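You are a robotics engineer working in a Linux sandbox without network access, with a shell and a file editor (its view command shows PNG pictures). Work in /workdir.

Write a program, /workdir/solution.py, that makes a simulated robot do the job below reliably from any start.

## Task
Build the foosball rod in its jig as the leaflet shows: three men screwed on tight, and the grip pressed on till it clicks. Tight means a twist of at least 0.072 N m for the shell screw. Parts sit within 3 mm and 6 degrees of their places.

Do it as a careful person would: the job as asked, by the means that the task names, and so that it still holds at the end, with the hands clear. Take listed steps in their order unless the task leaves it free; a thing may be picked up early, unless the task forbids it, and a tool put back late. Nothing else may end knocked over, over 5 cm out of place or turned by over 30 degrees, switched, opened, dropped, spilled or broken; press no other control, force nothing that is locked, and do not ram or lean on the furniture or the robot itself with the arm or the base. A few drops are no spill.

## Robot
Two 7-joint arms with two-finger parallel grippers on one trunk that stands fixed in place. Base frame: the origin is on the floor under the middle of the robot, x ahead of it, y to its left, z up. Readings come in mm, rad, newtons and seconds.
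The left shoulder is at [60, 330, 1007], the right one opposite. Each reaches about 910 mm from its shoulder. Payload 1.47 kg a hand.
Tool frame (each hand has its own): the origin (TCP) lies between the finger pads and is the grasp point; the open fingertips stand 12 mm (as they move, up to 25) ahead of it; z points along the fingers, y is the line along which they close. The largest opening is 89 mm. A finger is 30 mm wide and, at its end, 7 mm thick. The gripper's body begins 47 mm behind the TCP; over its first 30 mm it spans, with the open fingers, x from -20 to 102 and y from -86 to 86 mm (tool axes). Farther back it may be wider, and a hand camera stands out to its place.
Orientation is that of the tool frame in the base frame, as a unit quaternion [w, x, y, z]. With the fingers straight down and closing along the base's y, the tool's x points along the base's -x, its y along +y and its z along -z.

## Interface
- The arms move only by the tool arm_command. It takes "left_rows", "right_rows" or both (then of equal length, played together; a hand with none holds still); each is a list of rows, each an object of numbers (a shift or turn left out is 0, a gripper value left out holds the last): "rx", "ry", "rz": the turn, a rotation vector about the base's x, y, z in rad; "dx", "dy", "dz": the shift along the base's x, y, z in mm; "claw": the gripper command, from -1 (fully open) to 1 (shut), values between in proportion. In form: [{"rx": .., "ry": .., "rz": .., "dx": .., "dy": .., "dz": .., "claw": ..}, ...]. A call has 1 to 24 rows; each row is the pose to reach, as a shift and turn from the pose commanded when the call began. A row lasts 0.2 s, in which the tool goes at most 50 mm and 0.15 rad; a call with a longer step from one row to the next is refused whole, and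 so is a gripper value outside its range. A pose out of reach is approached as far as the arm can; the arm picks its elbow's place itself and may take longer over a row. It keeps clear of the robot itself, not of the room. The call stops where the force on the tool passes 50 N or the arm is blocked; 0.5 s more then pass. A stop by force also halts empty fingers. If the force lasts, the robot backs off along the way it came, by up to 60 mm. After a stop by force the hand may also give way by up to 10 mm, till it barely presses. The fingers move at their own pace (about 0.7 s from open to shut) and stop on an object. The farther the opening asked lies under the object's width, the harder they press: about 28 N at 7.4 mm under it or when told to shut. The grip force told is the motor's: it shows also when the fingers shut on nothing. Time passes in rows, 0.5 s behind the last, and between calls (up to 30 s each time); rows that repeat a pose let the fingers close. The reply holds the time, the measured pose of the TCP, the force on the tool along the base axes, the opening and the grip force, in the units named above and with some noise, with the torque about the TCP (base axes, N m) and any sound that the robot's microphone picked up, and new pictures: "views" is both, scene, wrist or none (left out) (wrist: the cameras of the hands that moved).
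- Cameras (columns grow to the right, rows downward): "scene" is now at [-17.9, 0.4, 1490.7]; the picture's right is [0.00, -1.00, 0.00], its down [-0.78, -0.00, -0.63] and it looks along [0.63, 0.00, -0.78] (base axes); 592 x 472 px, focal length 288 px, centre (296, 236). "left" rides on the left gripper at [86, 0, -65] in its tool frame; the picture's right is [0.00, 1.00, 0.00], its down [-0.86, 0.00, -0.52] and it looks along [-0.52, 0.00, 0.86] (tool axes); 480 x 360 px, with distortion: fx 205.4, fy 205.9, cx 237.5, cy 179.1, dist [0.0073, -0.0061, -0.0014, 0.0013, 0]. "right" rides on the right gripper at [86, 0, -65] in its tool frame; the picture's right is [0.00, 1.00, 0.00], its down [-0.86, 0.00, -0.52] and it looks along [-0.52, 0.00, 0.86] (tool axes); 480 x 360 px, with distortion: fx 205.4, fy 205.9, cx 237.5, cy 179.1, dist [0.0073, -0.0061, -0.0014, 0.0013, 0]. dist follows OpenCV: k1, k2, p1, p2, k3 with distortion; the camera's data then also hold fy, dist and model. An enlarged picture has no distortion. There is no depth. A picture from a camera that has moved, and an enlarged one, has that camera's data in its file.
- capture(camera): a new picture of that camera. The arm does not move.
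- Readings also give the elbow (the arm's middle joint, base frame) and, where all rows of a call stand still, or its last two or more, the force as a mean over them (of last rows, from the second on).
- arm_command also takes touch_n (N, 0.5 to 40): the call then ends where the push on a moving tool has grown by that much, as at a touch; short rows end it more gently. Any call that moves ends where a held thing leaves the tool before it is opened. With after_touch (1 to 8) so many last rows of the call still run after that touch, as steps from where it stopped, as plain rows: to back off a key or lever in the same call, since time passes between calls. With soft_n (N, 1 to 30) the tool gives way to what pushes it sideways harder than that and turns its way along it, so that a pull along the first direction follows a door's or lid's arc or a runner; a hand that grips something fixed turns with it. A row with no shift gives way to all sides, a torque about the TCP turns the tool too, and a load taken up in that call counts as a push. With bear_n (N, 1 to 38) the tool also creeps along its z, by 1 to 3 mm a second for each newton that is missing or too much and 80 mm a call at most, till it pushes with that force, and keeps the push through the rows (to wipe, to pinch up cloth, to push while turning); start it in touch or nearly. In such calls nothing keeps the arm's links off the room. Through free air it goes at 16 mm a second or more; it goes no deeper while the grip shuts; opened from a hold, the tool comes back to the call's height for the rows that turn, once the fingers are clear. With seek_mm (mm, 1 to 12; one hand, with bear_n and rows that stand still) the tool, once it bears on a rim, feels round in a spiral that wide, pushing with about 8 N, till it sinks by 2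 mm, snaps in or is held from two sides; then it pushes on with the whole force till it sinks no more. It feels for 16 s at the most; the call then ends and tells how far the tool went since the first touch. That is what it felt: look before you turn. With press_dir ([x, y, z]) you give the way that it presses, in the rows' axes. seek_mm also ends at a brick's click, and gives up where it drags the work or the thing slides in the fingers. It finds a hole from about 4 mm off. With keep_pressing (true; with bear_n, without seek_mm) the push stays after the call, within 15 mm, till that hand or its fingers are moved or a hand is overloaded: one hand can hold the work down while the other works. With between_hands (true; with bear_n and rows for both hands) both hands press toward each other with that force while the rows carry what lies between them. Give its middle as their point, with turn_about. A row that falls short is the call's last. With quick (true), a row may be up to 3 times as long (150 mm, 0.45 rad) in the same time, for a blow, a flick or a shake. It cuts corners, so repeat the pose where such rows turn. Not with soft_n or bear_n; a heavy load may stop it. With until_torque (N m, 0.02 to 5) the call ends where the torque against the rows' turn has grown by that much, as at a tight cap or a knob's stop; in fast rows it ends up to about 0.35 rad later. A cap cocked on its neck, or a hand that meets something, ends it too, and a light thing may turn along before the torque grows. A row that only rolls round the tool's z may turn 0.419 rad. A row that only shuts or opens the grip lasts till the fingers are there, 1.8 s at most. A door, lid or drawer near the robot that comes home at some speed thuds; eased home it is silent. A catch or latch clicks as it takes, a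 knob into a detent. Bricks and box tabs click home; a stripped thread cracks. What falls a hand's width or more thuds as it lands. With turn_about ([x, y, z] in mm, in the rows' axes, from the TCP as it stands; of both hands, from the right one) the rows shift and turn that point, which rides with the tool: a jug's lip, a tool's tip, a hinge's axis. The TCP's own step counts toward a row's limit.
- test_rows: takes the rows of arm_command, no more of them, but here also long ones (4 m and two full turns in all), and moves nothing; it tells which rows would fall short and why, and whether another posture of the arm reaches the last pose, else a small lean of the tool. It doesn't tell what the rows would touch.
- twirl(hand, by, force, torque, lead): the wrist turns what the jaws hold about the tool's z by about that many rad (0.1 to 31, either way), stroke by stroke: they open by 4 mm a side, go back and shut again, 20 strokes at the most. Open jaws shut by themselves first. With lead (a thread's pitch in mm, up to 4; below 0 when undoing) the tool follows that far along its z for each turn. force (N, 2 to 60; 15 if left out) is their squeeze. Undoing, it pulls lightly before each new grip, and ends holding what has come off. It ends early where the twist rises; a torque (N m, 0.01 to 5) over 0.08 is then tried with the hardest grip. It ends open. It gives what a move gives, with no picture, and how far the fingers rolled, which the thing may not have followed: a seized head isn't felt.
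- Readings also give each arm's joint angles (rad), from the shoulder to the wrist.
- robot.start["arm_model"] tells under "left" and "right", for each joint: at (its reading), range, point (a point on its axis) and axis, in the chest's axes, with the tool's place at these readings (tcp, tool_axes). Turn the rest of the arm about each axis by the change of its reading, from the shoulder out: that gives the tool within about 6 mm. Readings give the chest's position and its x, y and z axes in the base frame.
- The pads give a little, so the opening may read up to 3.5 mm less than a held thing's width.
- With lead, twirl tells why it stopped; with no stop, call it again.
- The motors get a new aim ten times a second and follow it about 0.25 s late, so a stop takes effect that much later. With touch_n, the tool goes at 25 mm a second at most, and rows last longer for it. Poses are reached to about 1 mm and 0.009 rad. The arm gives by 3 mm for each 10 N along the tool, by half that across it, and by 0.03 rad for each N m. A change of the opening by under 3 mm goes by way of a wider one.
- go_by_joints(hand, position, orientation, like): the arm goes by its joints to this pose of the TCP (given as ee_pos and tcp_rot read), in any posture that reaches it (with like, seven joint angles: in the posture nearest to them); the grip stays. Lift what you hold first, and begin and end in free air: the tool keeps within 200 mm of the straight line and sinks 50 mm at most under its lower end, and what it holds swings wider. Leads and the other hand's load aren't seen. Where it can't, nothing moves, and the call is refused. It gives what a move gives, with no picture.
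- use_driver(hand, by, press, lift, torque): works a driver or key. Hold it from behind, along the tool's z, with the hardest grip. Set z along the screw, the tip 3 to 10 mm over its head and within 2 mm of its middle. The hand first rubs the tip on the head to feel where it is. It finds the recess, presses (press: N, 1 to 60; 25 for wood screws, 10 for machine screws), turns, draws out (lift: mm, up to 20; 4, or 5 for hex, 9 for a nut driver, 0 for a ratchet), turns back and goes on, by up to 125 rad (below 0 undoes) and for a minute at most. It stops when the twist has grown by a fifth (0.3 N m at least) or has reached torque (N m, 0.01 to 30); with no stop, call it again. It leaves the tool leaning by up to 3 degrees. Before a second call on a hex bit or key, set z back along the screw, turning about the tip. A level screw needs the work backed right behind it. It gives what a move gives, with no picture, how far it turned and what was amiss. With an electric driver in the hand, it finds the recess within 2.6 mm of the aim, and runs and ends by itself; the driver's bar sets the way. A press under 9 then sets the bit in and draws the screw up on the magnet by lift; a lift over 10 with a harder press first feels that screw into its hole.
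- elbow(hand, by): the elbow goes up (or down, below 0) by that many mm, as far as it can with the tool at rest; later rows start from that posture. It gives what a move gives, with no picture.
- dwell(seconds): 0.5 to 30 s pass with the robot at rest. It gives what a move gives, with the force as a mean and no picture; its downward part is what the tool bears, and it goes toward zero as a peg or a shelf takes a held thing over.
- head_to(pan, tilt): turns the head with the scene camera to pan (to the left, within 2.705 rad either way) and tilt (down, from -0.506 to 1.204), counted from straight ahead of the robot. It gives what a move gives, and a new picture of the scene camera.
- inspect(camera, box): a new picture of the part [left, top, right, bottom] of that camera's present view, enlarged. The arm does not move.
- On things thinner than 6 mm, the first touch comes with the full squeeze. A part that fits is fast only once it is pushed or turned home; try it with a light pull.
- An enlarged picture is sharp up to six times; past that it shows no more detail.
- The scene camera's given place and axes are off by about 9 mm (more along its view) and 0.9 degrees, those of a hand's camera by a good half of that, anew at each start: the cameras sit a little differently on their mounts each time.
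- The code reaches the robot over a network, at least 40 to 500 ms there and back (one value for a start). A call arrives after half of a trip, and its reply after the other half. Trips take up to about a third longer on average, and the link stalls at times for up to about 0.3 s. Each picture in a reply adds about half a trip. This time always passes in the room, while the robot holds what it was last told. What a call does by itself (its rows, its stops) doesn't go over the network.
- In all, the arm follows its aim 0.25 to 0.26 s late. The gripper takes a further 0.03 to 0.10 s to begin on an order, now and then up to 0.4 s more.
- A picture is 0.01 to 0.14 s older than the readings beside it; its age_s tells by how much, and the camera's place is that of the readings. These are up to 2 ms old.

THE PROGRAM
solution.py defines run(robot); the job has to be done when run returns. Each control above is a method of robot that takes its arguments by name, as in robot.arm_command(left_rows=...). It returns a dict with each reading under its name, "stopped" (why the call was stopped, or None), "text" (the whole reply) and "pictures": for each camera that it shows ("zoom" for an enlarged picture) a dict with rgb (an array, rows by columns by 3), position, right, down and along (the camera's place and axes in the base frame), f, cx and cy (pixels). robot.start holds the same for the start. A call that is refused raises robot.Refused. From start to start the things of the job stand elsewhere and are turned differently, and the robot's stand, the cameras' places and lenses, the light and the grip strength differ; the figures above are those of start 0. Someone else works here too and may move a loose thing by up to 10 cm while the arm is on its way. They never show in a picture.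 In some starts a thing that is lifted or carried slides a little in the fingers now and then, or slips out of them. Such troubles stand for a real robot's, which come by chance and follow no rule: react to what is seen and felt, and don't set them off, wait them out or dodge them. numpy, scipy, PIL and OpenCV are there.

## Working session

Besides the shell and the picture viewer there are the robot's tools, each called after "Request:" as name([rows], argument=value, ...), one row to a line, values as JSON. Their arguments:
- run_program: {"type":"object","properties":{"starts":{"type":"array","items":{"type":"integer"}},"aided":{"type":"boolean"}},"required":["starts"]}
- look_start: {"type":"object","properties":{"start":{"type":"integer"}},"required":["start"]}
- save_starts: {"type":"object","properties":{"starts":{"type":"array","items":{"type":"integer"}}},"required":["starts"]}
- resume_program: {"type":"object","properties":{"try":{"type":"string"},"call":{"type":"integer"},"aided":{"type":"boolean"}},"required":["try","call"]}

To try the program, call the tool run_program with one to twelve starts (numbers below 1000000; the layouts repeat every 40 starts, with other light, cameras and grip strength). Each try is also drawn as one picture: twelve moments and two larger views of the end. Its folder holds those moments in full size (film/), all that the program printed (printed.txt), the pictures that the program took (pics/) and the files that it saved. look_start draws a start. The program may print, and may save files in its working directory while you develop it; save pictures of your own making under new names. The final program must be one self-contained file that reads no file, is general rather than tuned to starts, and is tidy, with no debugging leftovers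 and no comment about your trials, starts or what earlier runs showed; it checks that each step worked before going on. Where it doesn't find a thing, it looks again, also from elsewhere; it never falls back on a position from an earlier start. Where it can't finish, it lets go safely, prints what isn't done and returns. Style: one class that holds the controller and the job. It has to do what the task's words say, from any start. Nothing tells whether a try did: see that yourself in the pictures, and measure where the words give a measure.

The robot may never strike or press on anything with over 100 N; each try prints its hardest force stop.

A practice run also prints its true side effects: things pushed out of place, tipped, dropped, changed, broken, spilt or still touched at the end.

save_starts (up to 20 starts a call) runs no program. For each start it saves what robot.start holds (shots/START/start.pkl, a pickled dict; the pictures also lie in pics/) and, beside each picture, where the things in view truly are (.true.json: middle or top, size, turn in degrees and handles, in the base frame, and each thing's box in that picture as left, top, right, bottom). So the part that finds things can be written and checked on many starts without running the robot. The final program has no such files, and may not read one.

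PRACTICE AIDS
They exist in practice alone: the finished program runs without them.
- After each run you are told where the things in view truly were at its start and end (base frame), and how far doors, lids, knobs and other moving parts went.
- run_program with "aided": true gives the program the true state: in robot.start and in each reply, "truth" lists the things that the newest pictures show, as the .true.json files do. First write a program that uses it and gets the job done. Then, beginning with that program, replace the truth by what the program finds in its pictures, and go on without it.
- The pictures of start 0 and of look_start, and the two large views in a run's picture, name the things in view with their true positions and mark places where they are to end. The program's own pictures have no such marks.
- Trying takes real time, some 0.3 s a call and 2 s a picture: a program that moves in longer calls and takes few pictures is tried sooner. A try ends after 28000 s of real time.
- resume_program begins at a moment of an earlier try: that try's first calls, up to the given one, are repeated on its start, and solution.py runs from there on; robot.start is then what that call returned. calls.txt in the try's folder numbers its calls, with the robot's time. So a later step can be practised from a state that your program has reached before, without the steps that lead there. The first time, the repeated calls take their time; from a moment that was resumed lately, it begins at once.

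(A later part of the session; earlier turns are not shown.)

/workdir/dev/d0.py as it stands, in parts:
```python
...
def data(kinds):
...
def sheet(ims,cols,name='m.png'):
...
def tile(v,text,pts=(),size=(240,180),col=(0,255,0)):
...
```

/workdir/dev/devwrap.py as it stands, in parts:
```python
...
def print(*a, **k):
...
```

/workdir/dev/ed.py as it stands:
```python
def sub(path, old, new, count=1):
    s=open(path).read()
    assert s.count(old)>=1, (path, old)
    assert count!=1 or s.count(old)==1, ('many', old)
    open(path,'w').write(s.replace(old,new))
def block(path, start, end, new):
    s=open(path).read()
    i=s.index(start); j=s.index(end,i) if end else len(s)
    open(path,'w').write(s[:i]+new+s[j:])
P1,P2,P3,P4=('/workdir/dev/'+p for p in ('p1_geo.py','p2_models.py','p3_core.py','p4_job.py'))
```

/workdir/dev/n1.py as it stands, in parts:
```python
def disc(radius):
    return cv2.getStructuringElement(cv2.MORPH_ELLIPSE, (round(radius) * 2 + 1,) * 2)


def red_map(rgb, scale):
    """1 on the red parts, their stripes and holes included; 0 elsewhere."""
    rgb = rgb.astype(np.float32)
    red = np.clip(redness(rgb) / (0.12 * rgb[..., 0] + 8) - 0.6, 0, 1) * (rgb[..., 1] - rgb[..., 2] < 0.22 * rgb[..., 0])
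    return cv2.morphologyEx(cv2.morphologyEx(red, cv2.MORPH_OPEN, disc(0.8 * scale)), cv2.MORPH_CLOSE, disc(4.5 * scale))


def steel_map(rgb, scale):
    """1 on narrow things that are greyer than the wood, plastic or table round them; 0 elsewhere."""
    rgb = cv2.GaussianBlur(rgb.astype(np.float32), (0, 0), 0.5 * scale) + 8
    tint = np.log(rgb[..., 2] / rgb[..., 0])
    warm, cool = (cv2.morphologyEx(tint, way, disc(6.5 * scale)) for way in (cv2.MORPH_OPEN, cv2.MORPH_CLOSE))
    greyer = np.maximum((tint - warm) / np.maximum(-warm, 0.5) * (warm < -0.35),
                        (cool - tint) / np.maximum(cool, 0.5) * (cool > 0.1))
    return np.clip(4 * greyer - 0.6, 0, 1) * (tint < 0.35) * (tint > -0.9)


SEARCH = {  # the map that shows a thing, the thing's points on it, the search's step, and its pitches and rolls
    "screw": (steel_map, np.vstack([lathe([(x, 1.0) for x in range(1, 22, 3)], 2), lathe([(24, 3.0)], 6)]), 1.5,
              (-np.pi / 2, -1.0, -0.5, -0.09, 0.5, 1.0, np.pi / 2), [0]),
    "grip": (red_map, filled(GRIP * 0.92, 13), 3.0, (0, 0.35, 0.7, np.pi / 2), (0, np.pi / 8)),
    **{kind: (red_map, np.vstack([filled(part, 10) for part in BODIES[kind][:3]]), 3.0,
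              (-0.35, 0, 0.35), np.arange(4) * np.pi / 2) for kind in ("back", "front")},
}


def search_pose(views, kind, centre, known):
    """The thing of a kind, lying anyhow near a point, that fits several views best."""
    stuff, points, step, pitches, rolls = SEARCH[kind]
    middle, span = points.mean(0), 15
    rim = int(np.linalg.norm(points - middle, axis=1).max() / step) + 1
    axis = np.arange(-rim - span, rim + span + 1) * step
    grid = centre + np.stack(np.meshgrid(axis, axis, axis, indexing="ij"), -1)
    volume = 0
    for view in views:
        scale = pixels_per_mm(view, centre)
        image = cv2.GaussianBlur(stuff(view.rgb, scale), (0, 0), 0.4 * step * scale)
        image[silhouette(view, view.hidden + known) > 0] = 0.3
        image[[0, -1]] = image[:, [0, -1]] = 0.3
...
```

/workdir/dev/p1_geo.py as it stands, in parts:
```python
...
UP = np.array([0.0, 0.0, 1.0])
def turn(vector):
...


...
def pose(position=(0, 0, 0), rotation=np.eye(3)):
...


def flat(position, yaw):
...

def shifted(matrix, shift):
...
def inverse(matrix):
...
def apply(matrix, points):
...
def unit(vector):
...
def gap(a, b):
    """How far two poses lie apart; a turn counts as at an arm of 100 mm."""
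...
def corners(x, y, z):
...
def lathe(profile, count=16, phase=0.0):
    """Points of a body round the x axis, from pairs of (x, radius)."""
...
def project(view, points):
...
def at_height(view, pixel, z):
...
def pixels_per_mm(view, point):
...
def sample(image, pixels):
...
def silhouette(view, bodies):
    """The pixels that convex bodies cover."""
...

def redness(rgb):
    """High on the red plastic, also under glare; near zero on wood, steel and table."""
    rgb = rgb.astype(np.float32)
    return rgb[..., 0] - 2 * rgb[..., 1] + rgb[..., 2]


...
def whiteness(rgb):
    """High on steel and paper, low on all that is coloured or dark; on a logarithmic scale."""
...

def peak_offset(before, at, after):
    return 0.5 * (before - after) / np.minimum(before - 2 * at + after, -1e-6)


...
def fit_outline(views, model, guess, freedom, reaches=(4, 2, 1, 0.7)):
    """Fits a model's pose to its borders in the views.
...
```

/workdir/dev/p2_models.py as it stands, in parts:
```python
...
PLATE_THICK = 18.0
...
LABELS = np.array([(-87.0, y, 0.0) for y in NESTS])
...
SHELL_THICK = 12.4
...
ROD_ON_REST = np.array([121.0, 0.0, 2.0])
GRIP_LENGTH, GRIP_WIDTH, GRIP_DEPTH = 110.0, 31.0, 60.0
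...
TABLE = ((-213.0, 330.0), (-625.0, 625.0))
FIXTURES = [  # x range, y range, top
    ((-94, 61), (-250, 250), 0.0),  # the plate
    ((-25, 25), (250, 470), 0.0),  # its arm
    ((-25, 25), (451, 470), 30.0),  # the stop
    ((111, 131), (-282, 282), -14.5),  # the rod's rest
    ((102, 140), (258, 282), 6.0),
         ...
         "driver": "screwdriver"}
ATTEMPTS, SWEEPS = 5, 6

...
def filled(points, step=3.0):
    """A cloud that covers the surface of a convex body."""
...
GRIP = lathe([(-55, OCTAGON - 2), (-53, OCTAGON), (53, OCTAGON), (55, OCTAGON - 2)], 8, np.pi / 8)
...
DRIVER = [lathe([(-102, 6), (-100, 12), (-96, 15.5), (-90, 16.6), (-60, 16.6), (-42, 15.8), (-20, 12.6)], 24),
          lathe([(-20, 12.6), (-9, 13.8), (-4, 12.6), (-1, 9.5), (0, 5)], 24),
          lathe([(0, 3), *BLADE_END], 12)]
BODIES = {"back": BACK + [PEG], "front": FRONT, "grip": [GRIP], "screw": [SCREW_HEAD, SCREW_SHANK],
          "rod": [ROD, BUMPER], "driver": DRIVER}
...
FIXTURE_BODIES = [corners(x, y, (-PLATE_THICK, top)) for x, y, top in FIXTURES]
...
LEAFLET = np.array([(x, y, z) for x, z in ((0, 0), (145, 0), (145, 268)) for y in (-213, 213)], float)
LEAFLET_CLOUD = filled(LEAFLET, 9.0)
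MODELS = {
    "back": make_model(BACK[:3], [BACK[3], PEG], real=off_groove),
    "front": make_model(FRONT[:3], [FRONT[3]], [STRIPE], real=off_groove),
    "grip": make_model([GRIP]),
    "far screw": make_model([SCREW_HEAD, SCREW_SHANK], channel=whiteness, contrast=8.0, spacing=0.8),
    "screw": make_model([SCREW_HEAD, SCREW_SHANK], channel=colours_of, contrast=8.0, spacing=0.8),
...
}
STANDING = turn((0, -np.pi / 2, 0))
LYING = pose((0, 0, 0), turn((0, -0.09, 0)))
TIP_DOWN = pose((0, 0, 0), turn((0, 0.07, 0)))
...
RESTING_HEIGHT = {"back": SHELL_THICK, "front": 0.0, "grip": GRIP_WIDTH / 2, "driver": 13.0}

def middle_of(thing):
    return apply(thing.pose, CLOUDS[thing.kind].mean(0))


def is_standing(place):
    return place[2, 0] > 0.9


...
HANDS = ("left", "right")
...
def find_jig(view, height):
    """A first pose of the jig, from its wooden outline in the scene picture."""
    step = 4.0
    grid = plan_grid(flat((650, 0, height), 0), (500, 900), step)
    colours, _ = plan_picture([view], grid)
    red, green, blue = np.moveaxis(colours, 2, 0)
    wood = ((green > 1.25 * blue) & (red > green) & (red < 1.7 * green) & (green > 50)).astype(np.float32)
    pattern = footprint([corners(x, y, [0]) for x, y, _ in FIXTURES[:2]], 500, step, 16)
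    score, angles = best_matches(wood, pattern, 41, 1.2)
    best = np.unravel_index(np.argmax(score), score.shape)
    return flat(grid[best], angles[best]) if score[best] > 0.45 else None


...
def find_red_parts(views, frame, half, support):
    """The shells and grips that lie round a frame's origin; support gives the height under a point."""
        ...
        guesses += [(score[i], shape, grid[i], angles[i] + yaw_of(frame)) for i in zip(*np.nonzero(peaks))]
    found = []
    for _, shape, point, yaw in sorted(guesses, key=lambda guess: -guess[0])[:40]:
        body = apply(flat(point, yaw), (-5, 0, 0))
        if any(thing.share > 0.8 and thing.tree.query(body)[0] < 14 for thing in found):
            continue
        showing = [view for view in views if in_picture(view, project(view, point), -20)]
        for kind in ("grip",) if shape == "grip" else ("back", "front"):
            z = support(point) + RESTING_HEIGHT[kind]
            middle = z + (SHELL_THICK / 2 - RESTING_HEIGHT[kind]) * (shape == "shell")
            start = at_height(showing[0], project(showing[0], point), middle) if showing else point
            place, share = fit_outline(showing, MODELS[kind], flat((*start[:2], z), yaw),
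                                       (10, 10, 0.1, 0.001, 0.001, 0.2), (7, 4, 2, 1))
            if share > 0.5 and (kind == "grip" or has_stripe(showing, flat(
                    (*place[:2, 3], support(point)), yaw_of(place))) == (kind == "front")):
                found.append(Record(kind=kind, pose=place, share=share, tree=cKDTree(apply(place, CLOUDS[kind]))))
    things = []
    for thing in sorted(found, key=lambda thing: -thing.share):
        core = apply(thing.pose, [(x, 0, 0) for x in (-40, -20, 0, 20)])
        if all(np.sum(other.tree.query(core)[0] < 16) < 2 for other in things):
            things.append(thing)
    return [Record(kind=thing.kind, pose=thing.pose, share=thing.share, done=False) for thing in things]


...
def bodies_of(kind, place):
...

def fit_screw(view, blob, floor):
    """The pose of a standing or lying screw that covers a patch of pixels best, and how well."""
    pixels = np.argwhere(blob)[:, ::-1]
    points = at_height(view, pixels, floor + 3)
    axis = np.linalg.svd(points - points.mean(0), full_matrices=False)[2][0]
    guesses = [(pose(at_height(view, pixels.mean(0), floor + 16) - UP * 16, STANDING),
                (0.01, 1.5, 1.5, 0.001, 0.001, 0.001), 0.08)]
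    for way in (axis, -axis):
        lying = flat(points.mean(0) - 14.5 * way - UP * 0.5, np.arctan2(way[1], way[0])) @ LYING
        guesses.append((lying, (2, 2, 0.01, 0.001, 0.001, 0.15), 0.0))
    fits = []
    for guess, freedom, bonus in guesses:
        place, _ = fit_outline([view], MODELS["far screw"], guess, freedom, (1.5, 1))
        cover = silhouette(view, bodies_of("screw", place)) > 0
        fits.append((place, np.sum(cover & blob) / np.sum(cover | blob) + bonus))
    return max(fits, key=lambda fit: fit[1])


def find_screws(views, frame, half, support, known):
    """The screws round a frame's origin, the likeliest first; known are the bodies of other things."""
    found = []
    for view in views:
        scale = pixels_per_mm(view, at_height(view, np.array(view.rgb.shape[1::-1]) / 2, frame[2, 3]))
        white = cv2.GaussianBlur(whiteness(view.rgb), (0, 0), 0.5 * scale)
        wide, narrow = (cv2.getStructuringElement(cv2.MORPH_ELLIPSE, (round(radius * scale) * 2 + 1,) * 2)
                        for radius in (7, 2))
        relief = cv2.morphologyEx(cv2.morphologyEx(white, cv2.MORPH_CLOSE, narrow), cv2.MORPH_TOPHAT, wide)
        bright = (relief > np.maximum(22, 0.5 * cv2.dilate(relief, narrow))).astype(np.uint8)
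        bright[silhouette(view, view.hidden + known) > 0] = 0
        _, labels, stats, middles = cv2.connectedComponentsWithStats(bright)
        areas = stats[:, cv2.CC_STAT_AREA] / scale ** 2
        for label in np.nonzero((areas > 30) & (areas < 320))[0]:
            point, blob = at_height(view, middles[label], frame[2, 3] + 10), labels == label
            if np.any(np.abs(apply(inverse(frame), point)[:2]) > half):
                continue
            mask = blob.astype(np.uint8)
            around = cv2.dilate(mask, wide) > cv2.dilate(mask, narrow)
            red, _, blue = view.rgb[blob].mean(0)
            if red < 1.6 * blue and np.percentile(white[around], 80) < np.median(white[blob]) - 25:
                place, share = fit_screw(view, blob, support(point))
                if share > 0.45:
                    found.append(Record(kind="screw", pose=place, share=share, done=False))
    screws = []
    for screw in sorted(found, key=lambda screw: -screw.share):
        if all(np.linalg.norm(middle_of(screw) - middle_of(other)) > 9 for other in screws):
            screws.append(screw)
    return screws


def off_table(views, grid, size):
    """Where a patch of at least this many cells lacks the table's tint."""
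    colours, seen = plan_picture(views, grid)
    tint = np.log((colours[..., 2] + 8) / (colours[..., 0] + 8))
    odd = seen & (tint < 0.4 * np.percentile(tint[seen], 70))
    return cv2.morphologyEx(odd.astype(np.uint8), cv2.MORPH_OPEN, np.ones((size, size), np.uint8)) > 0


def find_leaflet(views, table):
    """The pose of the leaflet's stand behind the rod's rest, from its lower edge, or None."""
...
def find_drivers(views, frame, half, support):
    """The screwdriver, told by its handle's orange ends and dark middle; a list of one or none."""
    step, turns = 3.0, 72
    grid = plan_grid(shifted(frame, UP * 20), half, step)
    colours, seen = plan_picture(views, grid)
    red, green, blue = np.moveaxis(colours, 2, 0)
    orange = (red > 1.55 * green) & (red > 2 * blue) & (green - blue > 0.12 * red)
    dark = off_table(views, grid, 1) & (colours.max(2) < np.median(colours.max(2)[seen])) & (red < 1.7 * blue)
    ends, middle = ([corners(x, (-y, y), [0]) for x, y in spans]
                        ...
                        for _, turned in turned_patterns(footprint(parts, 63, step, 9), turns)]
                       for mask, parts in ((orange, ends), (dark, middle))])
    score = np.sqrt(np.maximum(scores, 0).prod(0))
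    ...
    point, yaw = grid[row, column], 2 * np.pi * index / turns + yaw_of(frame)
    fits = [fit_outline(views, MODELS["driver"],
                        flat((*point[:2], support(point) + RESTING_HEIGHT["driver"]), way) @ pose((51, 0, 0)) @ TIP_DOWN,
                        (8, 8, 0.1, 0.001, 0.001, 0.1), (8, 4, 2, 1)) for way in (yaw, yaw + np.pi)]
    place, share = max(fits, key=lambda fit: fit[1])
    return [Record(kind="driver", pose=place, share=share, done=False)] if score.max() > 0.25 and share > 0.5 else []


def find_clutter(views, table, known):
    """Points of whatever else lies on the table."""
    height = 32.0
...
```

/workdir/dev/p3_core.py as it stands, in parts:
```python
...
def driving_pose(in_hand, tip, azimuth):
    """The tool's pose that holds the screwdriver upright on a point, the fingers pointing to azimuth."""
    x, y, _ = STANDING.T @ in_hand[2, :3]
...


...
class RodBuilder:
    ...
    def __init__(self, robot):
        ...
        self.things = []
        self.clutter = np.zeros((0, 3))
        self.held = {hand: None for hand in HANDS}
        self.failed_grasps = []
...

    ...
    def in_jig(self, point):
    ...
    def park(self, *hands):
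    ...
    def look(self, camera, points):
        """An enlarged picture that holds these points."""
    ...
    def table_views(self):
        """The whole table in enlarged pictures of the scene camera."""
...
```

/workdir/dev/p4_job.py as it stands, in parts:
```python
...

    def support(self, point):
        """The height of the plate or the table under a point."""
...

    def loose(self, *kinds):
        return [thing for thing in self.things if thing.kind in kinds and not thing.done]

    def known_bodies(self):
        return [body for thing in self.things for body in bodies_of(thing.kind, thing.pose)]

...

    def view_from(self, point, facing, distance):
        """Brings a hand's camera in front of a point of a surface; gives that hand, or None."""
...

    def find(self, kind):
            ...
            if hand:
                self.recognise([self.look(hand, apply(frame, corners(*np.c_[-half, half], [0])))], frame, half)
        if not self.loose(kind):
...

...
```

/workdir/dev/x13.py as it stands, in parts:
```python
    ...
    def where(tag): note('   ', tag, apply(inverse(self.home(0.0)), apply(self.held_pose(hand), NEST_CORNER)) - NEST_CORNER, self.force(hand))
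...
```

```bash
cd /workdir/dev; cat > n2.py <<'EOF'
def find_patches(views, kind, frame, half, known):
    """Points round a frame's origin where stuff of a kind shows that no known body explains; the largest first."""
    stuff, _, step, _, _ = SEARCH[kind]
    size, peaks = 4 * step, []
    for view in views:
        scale = pixels_per_mm(view, at_height(view, np.array(view.rgb.shape[1::-1]) / 2, frame[2, 3]))
        image = cv2.morphologyEx(stuff(view.rgb, scale), cv2.MORPH_OPEN, disc(scale))
        image[cv2.dilate(silhouette(view, view.hidden + known), disc(2 * scale)) > 0] = 0
        density = cv2.GaussianBlur(image, (0, 0), size * scale, borderType=cv2.BORDER_CONSTANT)
        for row, column in np.argwhere((density > 0.15) & (density == cv2.dilate(density, np.ones((9, 9))))):
            point = at_height(view, (column, row), frame[2, 3] + PLATE_THICK)
            if np.all(np.abs(apply(inverse(frame), point)[:2]) < half):
                peaks.append((density[row, column], point))
    points = []
    for _, point in sorted(peaks, key=lambda peak: -peak[0]):
        if all(np.linalg.norm(point - other[1]) > 3 * size for other in points):
            points.append((_,point))
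    return points
EOF
cat > d5.py <<'EOF'
from d1 import *
exec(open('n1.py').read()); exec(open('n2.py').read())
CEN={'screw':(13,0,0),'grip':(0,0,0),'front':(-16.7,0,6.2),'back':(-16.7,0,-3.2)}
FIT={}
for d in data(['screw','front','back','grip']):
    c=np.array(d.true['centre']); table=shifted(d.jig,-UP*PLATE_THICK)
    others=[]
    for t in d.others:
        if getattr(t,'used',0):
            k=min(FIT,key=lambda k:np.linalg.norm(np.array(k)-t.pose[:3,3])); 
            t=FIT[k] if np.linalg.norm(np.array(k)-t.pose[:3,3])<1 else t
        others.append(t)
    known=[b for t in others for b in bodies_of(t.kind,t.pose)]+[apply(d.jig, label + corners((-7, 7), (-15, 15), [0])) for label in LABELS]*(d.kind=="screw")
    leaflet=find_leaflet(d.scene,table)
    P=find_patches(d.scene,d.kind,table@pose((*np.mean(TABLE,1),0)),np.ptp(TABLE,axis=1)/2,known+([] if leaflet is None else [apply(leaflet,LEAFLET)]))
    e=[np.linalg.norm((p-c)[:2]) for _,p in P]; r=next((i for i,x in enumerate(e) if x<(25 if d.kind=='screw' else 45)),None)
    f=max(search_pose(d.close,d.kind,c if r is None else P[r][1],known),key=lambda f:f.share+f.cover); FIT[tuple(c)]=f
    print(d.tag,d.kind[0],'rank',r,'of',len(P),'d',None if r is None else round(e[r]),np.round([x for x,_ in P[:5]],2),'err',round(np.linalg.norm(apply(f.pose,CEN[d.kind])-c),1),f'{f.share:.2f} {f.cover:.2f}', '' if r==0 else [np.round(apply(inverse(d.jig),p)[:2]).astype(int).tolist() for _,p in P[:3]]+[np.round(apply(inverse(d.jig),c))])
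EOF
python3 d5.py
```

```text
40.150 b rank 0 of 1 d 7 [0.81] err 1.6 0.84 0.85 
40.177 f rank 1 of 2 d 21 [0.57 0.49] err 1.7 0.96 0.71 [[-9, -34], [-42, 27], array([-43.,   6.,  19.])]
40.209 s rank 0 of 6 d 15 [0.43 0.27 0.25 0.2  0.18] err 1.0 0.80 0.84 
40.240 f rank 0 of 1 d 7 [0.8] err 1.1 0.92 0.81 
40.271 g rank 0 of 2 d 5 [0.92 0.21] err 1.0 0.95 0.96 
40.318 s rank 4 of 8 d 10 [0.38 0.26 0.23 0.22 0.21] err 1.3 0.66 0.90 [[-31, 45], [-153, 193], [-154, 86], array([ 44., 265., -15.])]
41.123 f rank 0 of 3 d 13 [0.85 0.82 0.81] err 1.0 0.98 0.90 
41.154 s rank 2 of 5 d 6 [0.6  0.6  0.45 0.19 0.18] err 1.1 0.79 0.96 [[-62, 141], [-63, -69], [-123, 89], array([-118.,   86.,  -15.])]
41.186 f rank 2 of 3 d 8 [0.82 0.81 0.8 ] err 1.1 0.96 0.77 [[1, -69], [3, 143], [36, -182], array([  30., -187.,   10.])]
41.215 g rank 1 of 4 d 34 [0.86 0.84 0.84 0.81] err 1.9 0.86 0.90 [[-9, -65], [-33, -18], [-36, 21], array([-49.,  12.,  16.])]
41.245 f rank 0 of 4 d 6 [0.86 0.82 0.81 0.36] err 0.9 0.95 0.92 
41.278 s rank 3 of 6 d 14 [0.6  0.6  0.52 0.42 0.2 ] err 0.5 0.65 0.90 [[-62, 141], [-63, -69], [-199, 167], array([-157.,  272.,  -15.])]
42.136 b rank 0 of 1 d 10 [0.84] err 1.1 0.98 0.90 
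42.166 f rank 0 of 1 d 28 [0.72] err 0.8 0.84 0.68 
42.199 s rank 0 of 5 d 10 [0.26 0.21 0.21 0.17 0.16] err 0.7 0.82 0.79 
42.227 f rank 0 of 1 d 10 [0.89] err 0.6 0.98 0.90 
42.258 g rank 0 of 2 d 15 [0.87 0.6 ] err 0.9 0.86 0.90 
42.283 f rank 0 of 2 d 21 [0.8  0.19] err 0.8 0.97 0.87 
42.315 s rank 0 of 6 d 1 [0.43 0.22 0.22 0.17 0.16] err 0.6 0.71 0.95 
42.347 s rank 0 of 6 d 4 [0.4  0.22 0.22 0.17 0.16] err 0.8 0.83 0.96 
43.224 s rank 0 of 8 d 11 [0.45 0.3  0.28 0.24 0.17] err 0.4 0.84 0.74 
43.255 s rank 0 of 8 d 5 [0.38 0.29 0.28 0.24 0.17] err 1.3 0.80 0.82 
43.287 f rank 0 of 1 d 13 [0.79] err 1.3 0.94 0.94 
43.319 s rank 0 of 8 d 18 [0.37 0.29 0.29 0.24 0.17] err 0.7 0.83 0.95 
43.347 f rank 0 of 1 d 13 [0.78] err 0.9 0.99 0.86 
43.394 g rank 0 of 1 d 19 [0.47] err 1.1 0.84 0.89 
44.202 s rank 2 of 9 d 15 [0.61 0.6  0.41 0.27 0.26] err 0.6 0.80 0.93 [[-22, -438], [-22, -386], [18, -37], array([  4., -34.,  13.])]
44.234 s rank 2 of 9 d 4 [0.6  0.58 0.44 0.27 0.26] err 0.4 0.79 0.96 [[-22, -437], [-22, -386], [-51, 313], array([-47., 314.,  -5.])]
44.264 f rank 1 of 3 d 29 [0.87 0.76 0.39] err 1.3 0.87 0.86 [[-20, -412], [-176, 66], [-134, 20], array([-157.,   44.,   -1.])]
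44.293 s rank 3 of 9 d 11 [0.61 0.58 0.27 0.27 0.26] err 0.3 0.88 0.73 [[-22, -438], [-22, -386], [-153, 85], array([ -3., 168.,  17.])]
44.323 f rank 1 of 2 d 21 [0.87 0.85] err 1.1 0.98 0.84 [[-20, -410], [-66, -224], array([ -85., -214.,   10.])]
45.139 b rank 0 of 2 d 13 [0.83 0.52] err 1.1 0.79 0.89 
45.168 f rank 0 of 1 d 3 [0.82] err 0.9 0.99 0.85 
45.200 s rank 0 of 8 d 1 [0.32 0.31 0.27 0.27 0.16] err 0.8 0.83 0.93 
45.231 f rank 0 of 1 d 17 [0.88] err 1.0 0.94 0.90 
45.261 g rank 0 of 1 d 14 [0.92] err 2.6 0.88 0.97 
45.306 s rank 0 of 7 d 1 [0.46 0.27 0.26 0.18 0.17] err 0.4 0.88 0.97 
45.337 s rank 0 of 6 d 2 [0.42 0.28 0.26 0.19 0.16] err 0.3 0.49 0.86 
46.265 s rank 0 of 7 d 5 [0.37 0.26 0.24 0.24 0.21] err 0.6 0.68 0.80 
46.297 s rank 0 of 7 d 0 [0.45 0.26 0.24 0.24 0.21] err 0.3 0.66 0.92 
46.328 f rank 1 of 3 d 15 [0.91 0.59 0.31] err 1.5 0.91 0.76 [[-146, 436], [-19, 36], [32, 77], array([-26.,  49.,  26.])]
46.357 s rank 0 of 6 d 8 [0.36 0.25 0.24 0.24 0.2 ] err 0.7 0.81 0.90 
46.387 f rank 1 of 3 d 2 [0.91 0.85 0.6 ] err 1.3 0.86 0.81 [[-146, 436], [-110, -266], [-98, -231], array([-111., -266.,   -1.])]
46.419 g rank 1 of 3 d 28 [0.91 0.83 0.74] err 2.2 0.68 0.91 [[-146, 436], [-23, -288], [-21, -239], array([ -31., -261.,   13.])]
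47.247 s rank 0 of 10 d 5 [0.37 0.27 0.26 0.23 0.2 ] err 2.3 0.57 0.87 
47.275 s rank 0 of 9 d 7 [0.44 0.27 0.26 0.21 0.21] err 0.9 0.60 0.67 
47.307 f rank 0 of 1 d 11 [0.87] err 0.9 0.98 0.78 
47.340 s rank 0 of 9 d 24 [0.43 0.27 0.26 0.2  0.2 ] err 0.8 0.83 0.95 
47.369 f rank 0 of 3 d 7 [0.88 0.5  0.43] err 1.5 0.99 0.93 
47.416 g rank 0 of 3 d 14 [0.86 0.49 0.43] err 1.2 0.77 0.94 
48.134 b rank 1 of 2 d 17 [0.63 0.27] err 0.4 0.89 0.54 [[72, 207], [0, 167], array([  4., 184.,  24.])]
48.162 f rank 0 of 1 d 9 [0.82] err 1.3 0.98 0.86 
48.192 s rank 0 of 3 d 5 [0.33 0.24 0.22] err 0.6 0.73 0.79 
48.219 f rank 0 of 1 d 7 [0.76] err 1.4 0.86 0.90 
48.249 g rank 0 of 1 d 29 [0.87] err 1.1 0.94 0.84 
48.278 f rank 0 of 1 d 12 [0.86] err 1.0 0.96 0.88 
48.312 s rank 0 of 4 d 15 [0.5  0.23 0.22 0.16] err 0.6 0.62 0.93 
48.344 s rank 0 of 4 d 6 [0.27 0.23 0.22 0.17] err 0.3 0.74 0.80 
49.131 b rank 0 of 1 d 15 [0.82] err 1.2 0.89 0.83 
49.160 f rank 0 of 1 d 9 [0.83] err 1.1 0.96 0.88 
49.189 s rank 2 of 4 d 6 [0.2  0.18 0.17 0.15] err 7.0 0.35 0.77 [[-154, 85], [-154, 192], [-52, -17], array([-58., -14.,  10.])]
49.220 f rank 0 of 1 d 18 [0.9] err 0.9 0.89 0.89 
49.248 g rank 0 of 2 d 17 [0.87 0.86] err 0.8 0.91 0.96 
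49.276 f rank 0 of 1 d 8 [0.86] err 1.2 0.97 0.92 
49.306 s rank 0 of 2 d 1 [0.43 0.2 ] err 0.3 0.91 0.99 
52.209 s rank 0 of 7 d 0 [0.37 0.3  0.27 0.19 0.18] err 1.3 0.88 0.90 
52.240 s rank 0 of 8 d 8 [0.34 0.28 0.27 0.19 0.18] err 0.8 0.71 0.90 
52.269 f rank 0 of 2 d 26 [0.9  0.17] err 1.8 0.96 0.89 
52.298 f rank 0 of 3 d 29 [0.7  0.52 0.18] err 1.2 0.92 0.74 
```

```bash
cd /workdir/dev; cat > e5.py <<'EOF'
from ed import *
# ---------------- p1
sub(P1,'''def redness(rgb):''','''def disc(radius):
    return cv2.getStructuringElement(cv2.MORPH_ELLIPSE, (round(radius) * 2 + 1,) * 2)


def middle_scale(view, z):
    """Pixels per mm in the middle of a picture of a level surface."""
    return pixels_per_mm(view, at_height(view, np.array(view.rgb.shape[1::-1]) / 2, z))


def redness(rgb):''')
sub(P1,'''def peak_offset(''','''def red_map(rgb, scale):
    """1 on the red parts, their stripes and holes included; 0 elsewhere."""
    red, green, blue = np.moveaxis(rgb.astype(np.float32), 2, 0)
    image = np.clip(redness(rgb) / (0.12 * red + 8) - 0.6, 0, 1) * (green - blue < 0.22 * red)
    return cv2.morphologyEx(cv2.morphologyEx(image, cv2.MORPH_OPEN, disc(0.8 * scale)), cv2.MORPH_CLOSE, disc(4.5 * scale))


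def steel_map(rgb, scale):
    """1 on narrow things that are greyer than the wood, plastic or table round them; 0 elsewhere."""
    rgb = cv2.GaussianBlur(rgb.astype(np.float32), (0, 0), 0.5 * scale) + 8
    tint = np.log(rgb[..., 2] / rgb[..., 0])
    warm, cool = (cv2.morphologyEx(tint, way, disc(6.5 * scale)) for way in (cv2.MORPH_OPEN, cv2.MORPH_CLOSE))
    greyer = np.maximum((tint - warm) / np.maximum(-warm, 0.5) * (warm < -0.35),
                        (cool - tint) / np.maximum(cool, 0.5) * (cool > 0.1))
    return np.clip(4 * greyer - 0.6, 0, 1) * (tint < 0.35) * (tint > -0.9)


def is_orange(rgb):
    red, green, blue = np.moveaxis(rgb.astype(np.float32), -1, 0)
    return (red > 1.55 * green) & (red > 2 * blue) & (green - blue > 0.12 * red)


def handle_map(rgb, scale):
    """1 on the screwdriver's handle: its orange ends and the dark grey near them; 0 elsewhere."""
    rgb = cv2.GaussianBlur(rgb.astype(np.float32), (0, 0), 0.7 * scale)
    usual = np.median(rgb.max(2))
    ends = cv2.morphologyEx((is_orange(rgb) & (rgb[..., 0] > usual)).astype(np.uint8), cv2.MORPH_OPEN, disc(2 * scale))
    tint = np.log((rgb[..., 2] + 8) / (rgb[..., 0] + 8))
    dark = (rgb.max(2) < usual) & (tint > -0.55) & (tint < 0.2)
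    near = cv2.distanceTransform(1 - ends, cv2.DIST_L2, 3) < 55 * scale
    return cv2.morphologyEx((ends | dark & near).astype(np.float32), cv2.MORPH_CLOSE, disc(3 * scale))


def peak_offset(''')
# ---------------- p2
sub(P2,'''ATTEMPTS, SWEEPS = 5, 6''','''KIT = {"back": 3, "front": 3, "grip": 1, "driver": 1, "screw": 3}
SHELLS = ("back", "front")
ATTEMPTS, SWEEPS = 5, 6''')
block(P2,'STANDING = turn(','def middle_of','''SEARCH = {  # the map that shows a thing, the thing's points on it, the search's step, and its pitches and rolls
    "screw": (steel_map, np.vstack([lathe([(x, 1.0) for x in range(1, 22, 3)], 2), lathe([(24, 3.0)], 6)]), 1.5,
              (-np.pi / 2, -1.05, -0.75, -0.4, -0.09, 0.5, np.pi / 2), [0]),
    "grip": (red_map, filled(GRIP * 0.92, 13), 3.0, (0, 0.35, 0.7), (0, np.pi / 8)),
    "driver": (handle_map, filled(np.vstack(DRIVER[:2]) * (1, 0.85, 0.85), 13), 3.0, (-0.25, 0.05, 0.35), [0]),
    **{kind: (red_map, np.vstack([filled(part, 10) for part in BODIES[kind][:3]]), 3.0,
              (-0.35, 0, 0.35), np.arange(4) * np.pi / 2) for kind in SHELLS},
}
STANDING = turn((0, -np.pi / 2, 0))
LYING = pose((0, 0, 2.4), turn((0, -0.09, 0)))
DRIVER_IN_HAND = pose((-55.9, 0, 28.2), turn((0, np.pi + 0.27, 0)))
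RESTING = {"back": pose(UP * SHELL_THICK), "front": pose(), "grip": pose(UP * GRIP_WIDTH / 2),
           "driver": pose(UP * 13, turn((0, 0.07, 0))), "screw": pose(rotation=STANDING)}


def make_thing(kind, place, share=1.0):
    """share tells how much of its outline shows; a stray one has not been seen to rest squarely where it is."""
    return Record(kind=kind, pose=place, share=share, done=False, stray=False)


''')
sub(P2,'''    return place[2, 0] > 0.9
''','''    return place[2, 0] > 0.95


def upper_roll(thing):
    """The turn about a thing's length that takes its z to the side that faces up."""
    roll = np.arctan2(-thing.pose[2, 1], thing.pose[2, 2])
    return np.round(roll / (np.pi / 2)) * np.pi / 2 if thing.kind in SHELLS else roll


def is_overturned(thing):
    return thing.kind in SHELLS and upper_roll(thing) != 0
''')
sub(P2,'''            z = support(point) + RESTING_HEIGHT[kind]
            middle = z + (SHELL_THICK / 2 - RESTING_HEIGHT[kind]) * (shape == "shell")
            start = at_height(showing[0], project(showing[0], point), middle) if showing else point
            place, share = fit_outline(showing, MODELS[kind], flat((*start[:2], z), yaw),
''','''            middle = support(point) + (SHELL_THICK if shape == "shell" else GRIP_WIDTH) / 2
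            start = at_height(showing[0], project(showing[0], point), middle) if showing else point
            place, share = fit_outline(showing, MODELS[kind], flat((*start[:2], support(point)), yaw) @ RESTING[kind],
''')
sub(P2,'''    return [Record(kind=thing.kind, pose=thing.pose, share=thing.share, done=False) for thing in things]''','''    return [make_thing(thing.kind, thing.pose) for thing in things]''')
block(P2,'def fit_screw(','def off_table','''def find_screws(views, frame, half, support, known):
    """The screws that stand round a frame's origin, the likeliest first; known are the bodies of other things."""
    found = []
    for view in views:
        scale = middle_scale(view, frame[2, 3])
        white = cv2.GaussianBlur(whiteness(view.rgb), (0, 0), 0.5 * scale)
        wide, narrow = disc(7 * scale), disc(2 * scale)
        relief = cv2.morphologyEx(cv2.morphologyEx(white, cv2.MORPH_CLOSE, narrow), cv2.MORPH_TOPHAT, wide)
        bright = (relief > np.maximum(22, 0.5 * cv2.dilate(relief, narrow))).astype(np.uint8)
        bright[silhouette(view, view.hidden + known) > 0] = 0
        _, labels, stats, middles = cv2.connectedComponentsWithStats(bright)
        areas = stats[:, cv2.CC_STAT_AREA] / scale ** 2
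        for label in np.nonzero((areas > 30) & (areas < 320))[0]:
            point, blob = at_height(view, middles[label], frame[2, 3] + 10), labels == label
            if np.any(np.abs(apply(inverse(frame), point)[:2]) > half):
                continue
            mask = blob.astype(np.uint8)
            around = cv2.dilate(mask, wide) > cv2.dilate(mask, narrow)
            red, _, blue = view.rgb[blob].mean(0)
            if red < 1.6 * blue and np.percentile(white[around], 80) < np.median(white[blob]) - 25:
                guess = pose(at_height(view, middles[label], support(point) + 16) - UP * 16, STANDING)
                place, _ = fit_outline([view], MODELS["far screw"], guess, (0.01, 1.5, 1.5, 0.001, 0.001, 0.001), (1.5, 1))
                cover = silhouette(view, bodies_of("screw", place)) > 0
                found.append((np.sum(cover & blob) / np.sum(cover | blob), place))
    return [make_thing("screw", place) for overlap, place in sorted(found, key=lambda fit: -fit[0]) if overlap > 0.4]


''')
sub(P2,'''    red, green, blue = np.moveaxis(colours, 2, 0)
    orange = (red > 1.55 * green) & (red > 2 * blue) & (green - blue > 0.12 * red)
''','''    red, _, blue = np.moveaxis(colours, 2, 0)
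''')
sub(P2,'((orange, ends), (dark, middle))','((is_orange(colours), ends), (dark, middle))')
sub(P2,'''    fits = [fit_outline(views, MODELS["driver"],
                        flat((*point[:2], support(point) + RESTING_HEIGHT["driver"]), way) @ pose((51, 0, 0)) @ TIP_DOWN,
''','''    fits = [fit_outline(views, MODELS["driver"], flat((*point[:2], support(point)), way) @ pose((51, 0, 0)) @ RESTING["driver"],
''')
sub(P2,'''[Record(kind="driver", pose=place, share=share, done=False)]''','''[make_thing("driver", place)]''')
sub(P2,'''def find_clutter(''','''def find_patches(views, kind, frame, half, known):
    """Points round a frame's origin where stuff of a kind shows that no known body explains; the largest first."""
    stuff, _, step, _, _ = SEARCH[kind]
    peaks = []
    for view in views:
        scale = middle_scale(view, frame[2, 3])
        image = cv2.morphologyEx(stuff(view.rgb, scale), cv2.MORPH_OPEN, disc(scale))
        image[cv2.dilate(silhouette(view, view.hidden + known), disc(2 * scale)) > 0] = 0
        density = cv2.GaussianBlur(image, (0, 0), 4 * step * scale, borderType=cv2.BORDER_CONSTANT)
        for row, column in np.argwhere((density > 0.15) & (density == cv2.dilate(density, disc(4)))):
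            peaks.append((density[row, column], at_height(view, (column, row), frame[2, 3] + PLATE_THICK)))
    return [point for _, point in sorted(peaks, key=lambda peak: -peak[0])
            if np.all(np.abs(apply(inverse(frame), point)[:2]) < half)]


def search_pose(views, kind, centre, support, known):
    """The thing of a kind, lying anyhow near a point, that fits several views best; and how well, up to 2."""
    stuff, points, step, pitches, rolls = SEARCH[kind]
    middle, span = points.mean(0), 16
    rim = int(np.linalg.norm(points - middle, axis=1).max() / step) + 1
    axis = np.arange(-rim - span, rim + span + 1) * step
    grid = centre + np.stack(np.meshgrid(axis, axis, axis, indexing="ij"), -1)
    images = []
    for view in views:
        scale = pixels_per_mm(view, centre)
        image = cv2.GaussianBlur(stuff(view.rgb, scale), (0, 0), 0.4 * step * scale)
        image[silhouette(view, view.hidden + known) > 0] = 0.3
        image[[0, -1]] = image[:, [0, -1]] = 0.3
        images.append(image)

    def shown(places):
        seen = np.mean([sample(image, project(view, places)) for view, image in zip(views, images)], 0)
        return seen * (places[..., 2] > support(places) - 2)

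    volume = shown(grid.reshape(len(axis), -1, 3)).reshape(grid.shape[:3])
    windows = np.lib.stride_tricks.sliding_window_view(volume, (2 * span + 1,) * 3)
    fits = []
    for roll in rolls:
        guesses = []
        for yaw, pitch in product(np.arange(36) * np.pi / 18, pitches):
            rotation = turn(UP * yaw) @ turn((0, pitch, 0)) @ turn((roll, 0, 0))
            score = sum(windows[tuple(cell)] for cell in np.round((points - middle) @ rotation.T / step).astype(int) + rim)
            best = np.unravel_index(np.argmax(score), score.shape)
            guesses.append((score[best], pose(grid[tuple(np.add(best, rim))] - rotation @ middle, rotation)))
        for _ in range(4 if len(rolls) > 1 else 8):
            guess = max(guesses, key=lambda guess: guess[0])[1]
            guesses = [other for other in guesses if other[1][:3, 0] @ guess[:3, 0] < 0.96]
            thing = make_thing(kind, *fit_outline(views, MODELS[kind], guess, [2 * step] * 3 + [0.4, 0.25, 0.2],
                                                  np.array([3, 2, 1, 0.5, 0.25]) * step + 0.3))
            fits.append((thing, thing.share + shown(apply(thing.pose, points[None])).mean() - 0.1 * is_overturned(thing)))
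    return max(fits, key=lambda fit: fit[1])


def find_clutter(''')
# ---------------- p4
block(P4,'    def support(','    def loose(','''    def support(self, points):
        """The height of the jig or the table under points."""
        x, y, _ = np.moveaxis(self.in_jig(points), -1, 0)
        return self.jig[2, 3] + np.max([np.where((a < x) & (x < b) & (c < y) & (y < d), top, -PLATE_THICK)
                                        for (a, b), (c, d), top in FIXTURES], 0)

''')
block(P4,'    def known_bodies(','    def view_from(','''    def missing(self, *kinds):
        return [kind for kind in kinds if sum(thing.kind == kind for thing in self.things) < KIT[kind]]

    def forget(self, thing):
        self.things = [other for other in self.things if other is not thing]
        self.last_seen.append((thing.kind, middle_of(thing)))

    def known_bodies(self):
        labels = [apply(self.jig, label + corners((-7, 7), (-15, 15), [0])) for label in LABELS]
        return self.leaflet + labels + [body for thing in self.things for body in bodies_of(thing.kind, thing.pose)]

    def recognise(self, views, table, half):
        """Enters the things that rest squarely in the views; after the first time, those that have not moved."""
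        earlier = self.loose(*KIT)
        self.things = [thing for thing in self.things if thing.done or thing.kind == "rod"]

        def add(found):
            for thing in found:
                same = [old for old in earlier if old.kind == thing.kind and not old.stray
                        and np.linalg.norm(middle_of(old) - middle_of(thing)) < 7
                        and old.pose[:3, 0] @ thing.pose[:3, 0] * (1 if old.kind != "grip" else np.sign(old.pose[:3, 0] @ thing.pose[:3, 0])) > 0.98]
                if (same or not self.surveyed) and self.missing(thing.kind) and all(
                        np.linalg.norm(middle_of(thing) - middle_of(other)) > (9 if other.kind == "screw" else 20)
                        for other in self.things):
                    self.things.append(same[0] if same else thing)

        add(find_drivers(views, table, half, self.support))
        add(find_red_parts(views, table, half, self.support))
        add(find_screws(views, table, half, self.support, self.known_bodies()))
        self.last_seen += [(old.kind, middle_of(old)) for old in earlier if not any(old is thing for thing in self.things)]
        self.surveyed = True

    def examine(self, point, kinds):
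        """Looks at a spot from three sides, and enters what lies there of the missing things of some kinds."""
        radius, distance = {"screw": (40, 170), "driver": (130, 250)}.get(kinds[0], (85, 210))
        views = []
        for side in (0.6, 0, -0.6):
            hand = self.view_from(point, unit(UP + side * self.jig[:3, 1]), distance)
            if hand:
                views.append(self.look(hand, point + corners((-radius, radius), (-radius, radius), [0])))
        while len(views) > 1 and self.missing(*kinds):
            thing, score = max((search_pose(views, kind, point, self.support, self.known_bodies())
                                for kind in self.missing(*kinds)), key=lambda fit: fit[1])
            if score < 1.15 or any(gap(thing.pose, other.pose) < 8 for other in self.things):
                return
            thing.stray = True
            self.things.append(thing)

    def look_for_strays(self, views, frame, half, hints=()):
        """Examines what the views show of missing things round a frame's origin, then the hinted spots."""
        for kinds in (("driver",), (*SHELLS, "grip"), ("screw",)):
            examined, near = [], 8 * SEARCH[kinds[0]][2]
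            while self.missing(*kinds) and len(examined) < 8:
                points = find_patches(views, kinds[0], frame, half, self.known_bodies())[:len(examined) + 3]
                points += [point for kind, point in hints if kind in self.missing(*kinds)]
                points = [point for point in points if all(np.linalg.norm(point - other) > near for other in examined)]
                if not points:
                    break
                examined.append(points[0])
                self.examine(points[0], kinds)

    def survey(self):
        """Finds all that lies loose on the table."""
        self.park(*HANDS)
        views = self.table_views()
        table = shifted(self.jig, -UP * PLATE_THICK)
        middle, half = table @ pose((*np.mean(TABLE, 1), 0)), np.ptp(TABLE, axis=1) / 2
        if not any(thing.kind == "rod" for thing in self.things):
            self.things.append(make_thing("rod", self.jig @ flat(ROD_ON_REST, np.pi / 2)))
        leaflet = find_leaflet(views, table)
        self.leaflet = [] if leaflet is None else [apply(leaflet, LEAFLET)]
        self.recognise(views, middle, half)

        def mark_clutter():
            points = find_clutter(views, table, self.known_bodies() + [apply(self.jig, body) for body in FIXTURE_BODIES])
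            self.clutter = points if leaflet is None else np.vstack([points, apply(leaflet, LEAFLET_CLOUD)])

        mark_clutter()
        if self.missing(*KIT):
            self.look_for_strays(views, middle, half, self.last_seen[::-1])
            mark_clutter()
        self.last_seen = [(kind, point) for kind, point in self.last_seen if self.missing(kind)]

''')
sub(P4,'''                self.recognise([self.look(hand, apply(frame, corners(*np.c_[-half, half], [0])))], frame, half)''',
'''                self.look_for_strays([self.look(hand, apply(frame, corners(*np.c_[-half, half], [0])))], frame, half)''')
sub(P3,'''        self.clutter = np.zeros((0, 3))
''','''        self.surveyed = False
        self.last_seen = []
        self.leaflet = []
        self.clutter = np.zeros((0, 3))
''')
EOF
python3 e5.py; cat > d6.py <<'EOF'
from d1 import *
ims=[]
for d in data(['front','back','grip']):
    dr=[t for t in d.truth if 'screwdriver' in t['name']]
    if not dr: continue
    c=np.array(dr[0]['centre'])
    if np.linalg.norm(c-d.true['centre'])<110 and len(ims)<36:
        for v in d.close[:2]:
            m=handle_map(v.rgb,pixels_per_mm(v,c))
            ims+=[tile(v,d.tag),tile(Record(**{**vars(v),'rgb':np.repeat((m*255).astype(np.uint8)[...,None],3,2)}),'')]
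        v=max(d.scene,key=lambda v:-abs(project(v,c)[0]-296)); m=handle_map(v.rgb,pixels_per_mm(v,c))
        ims+=[tile(v,d.tag),tile(Record(**{**vars(v),'rgb':np.repeat((m*255).astype(np.uint8)[...,None],3,2)}),'')]
sheet(ims,6)
EOF
python3 d6.py
```

```text
Traceback (most recent call last):
  File "/workdir/dev/d6.py", line 13, in <module>
    sheet(ims,6)
    ~~~~~^^^^^^^
  File "/workdir/dev/d0.py", line 11, in sheet
    cv2.imwrite('/workdir/dev/'+name,np.vstack([np.hstack(ims[i:i+cols]) for i in range(0,len(ims),cols)])[...,::-1])
                                     ~~~~~~~~~^^^^^^^^^^^^^^^^^^^^^^^^^^^^^^^^^^^^^^^^^^^^^^^^^^^^^^^^^^^^
ValueError: need at least one array to concatenate
```

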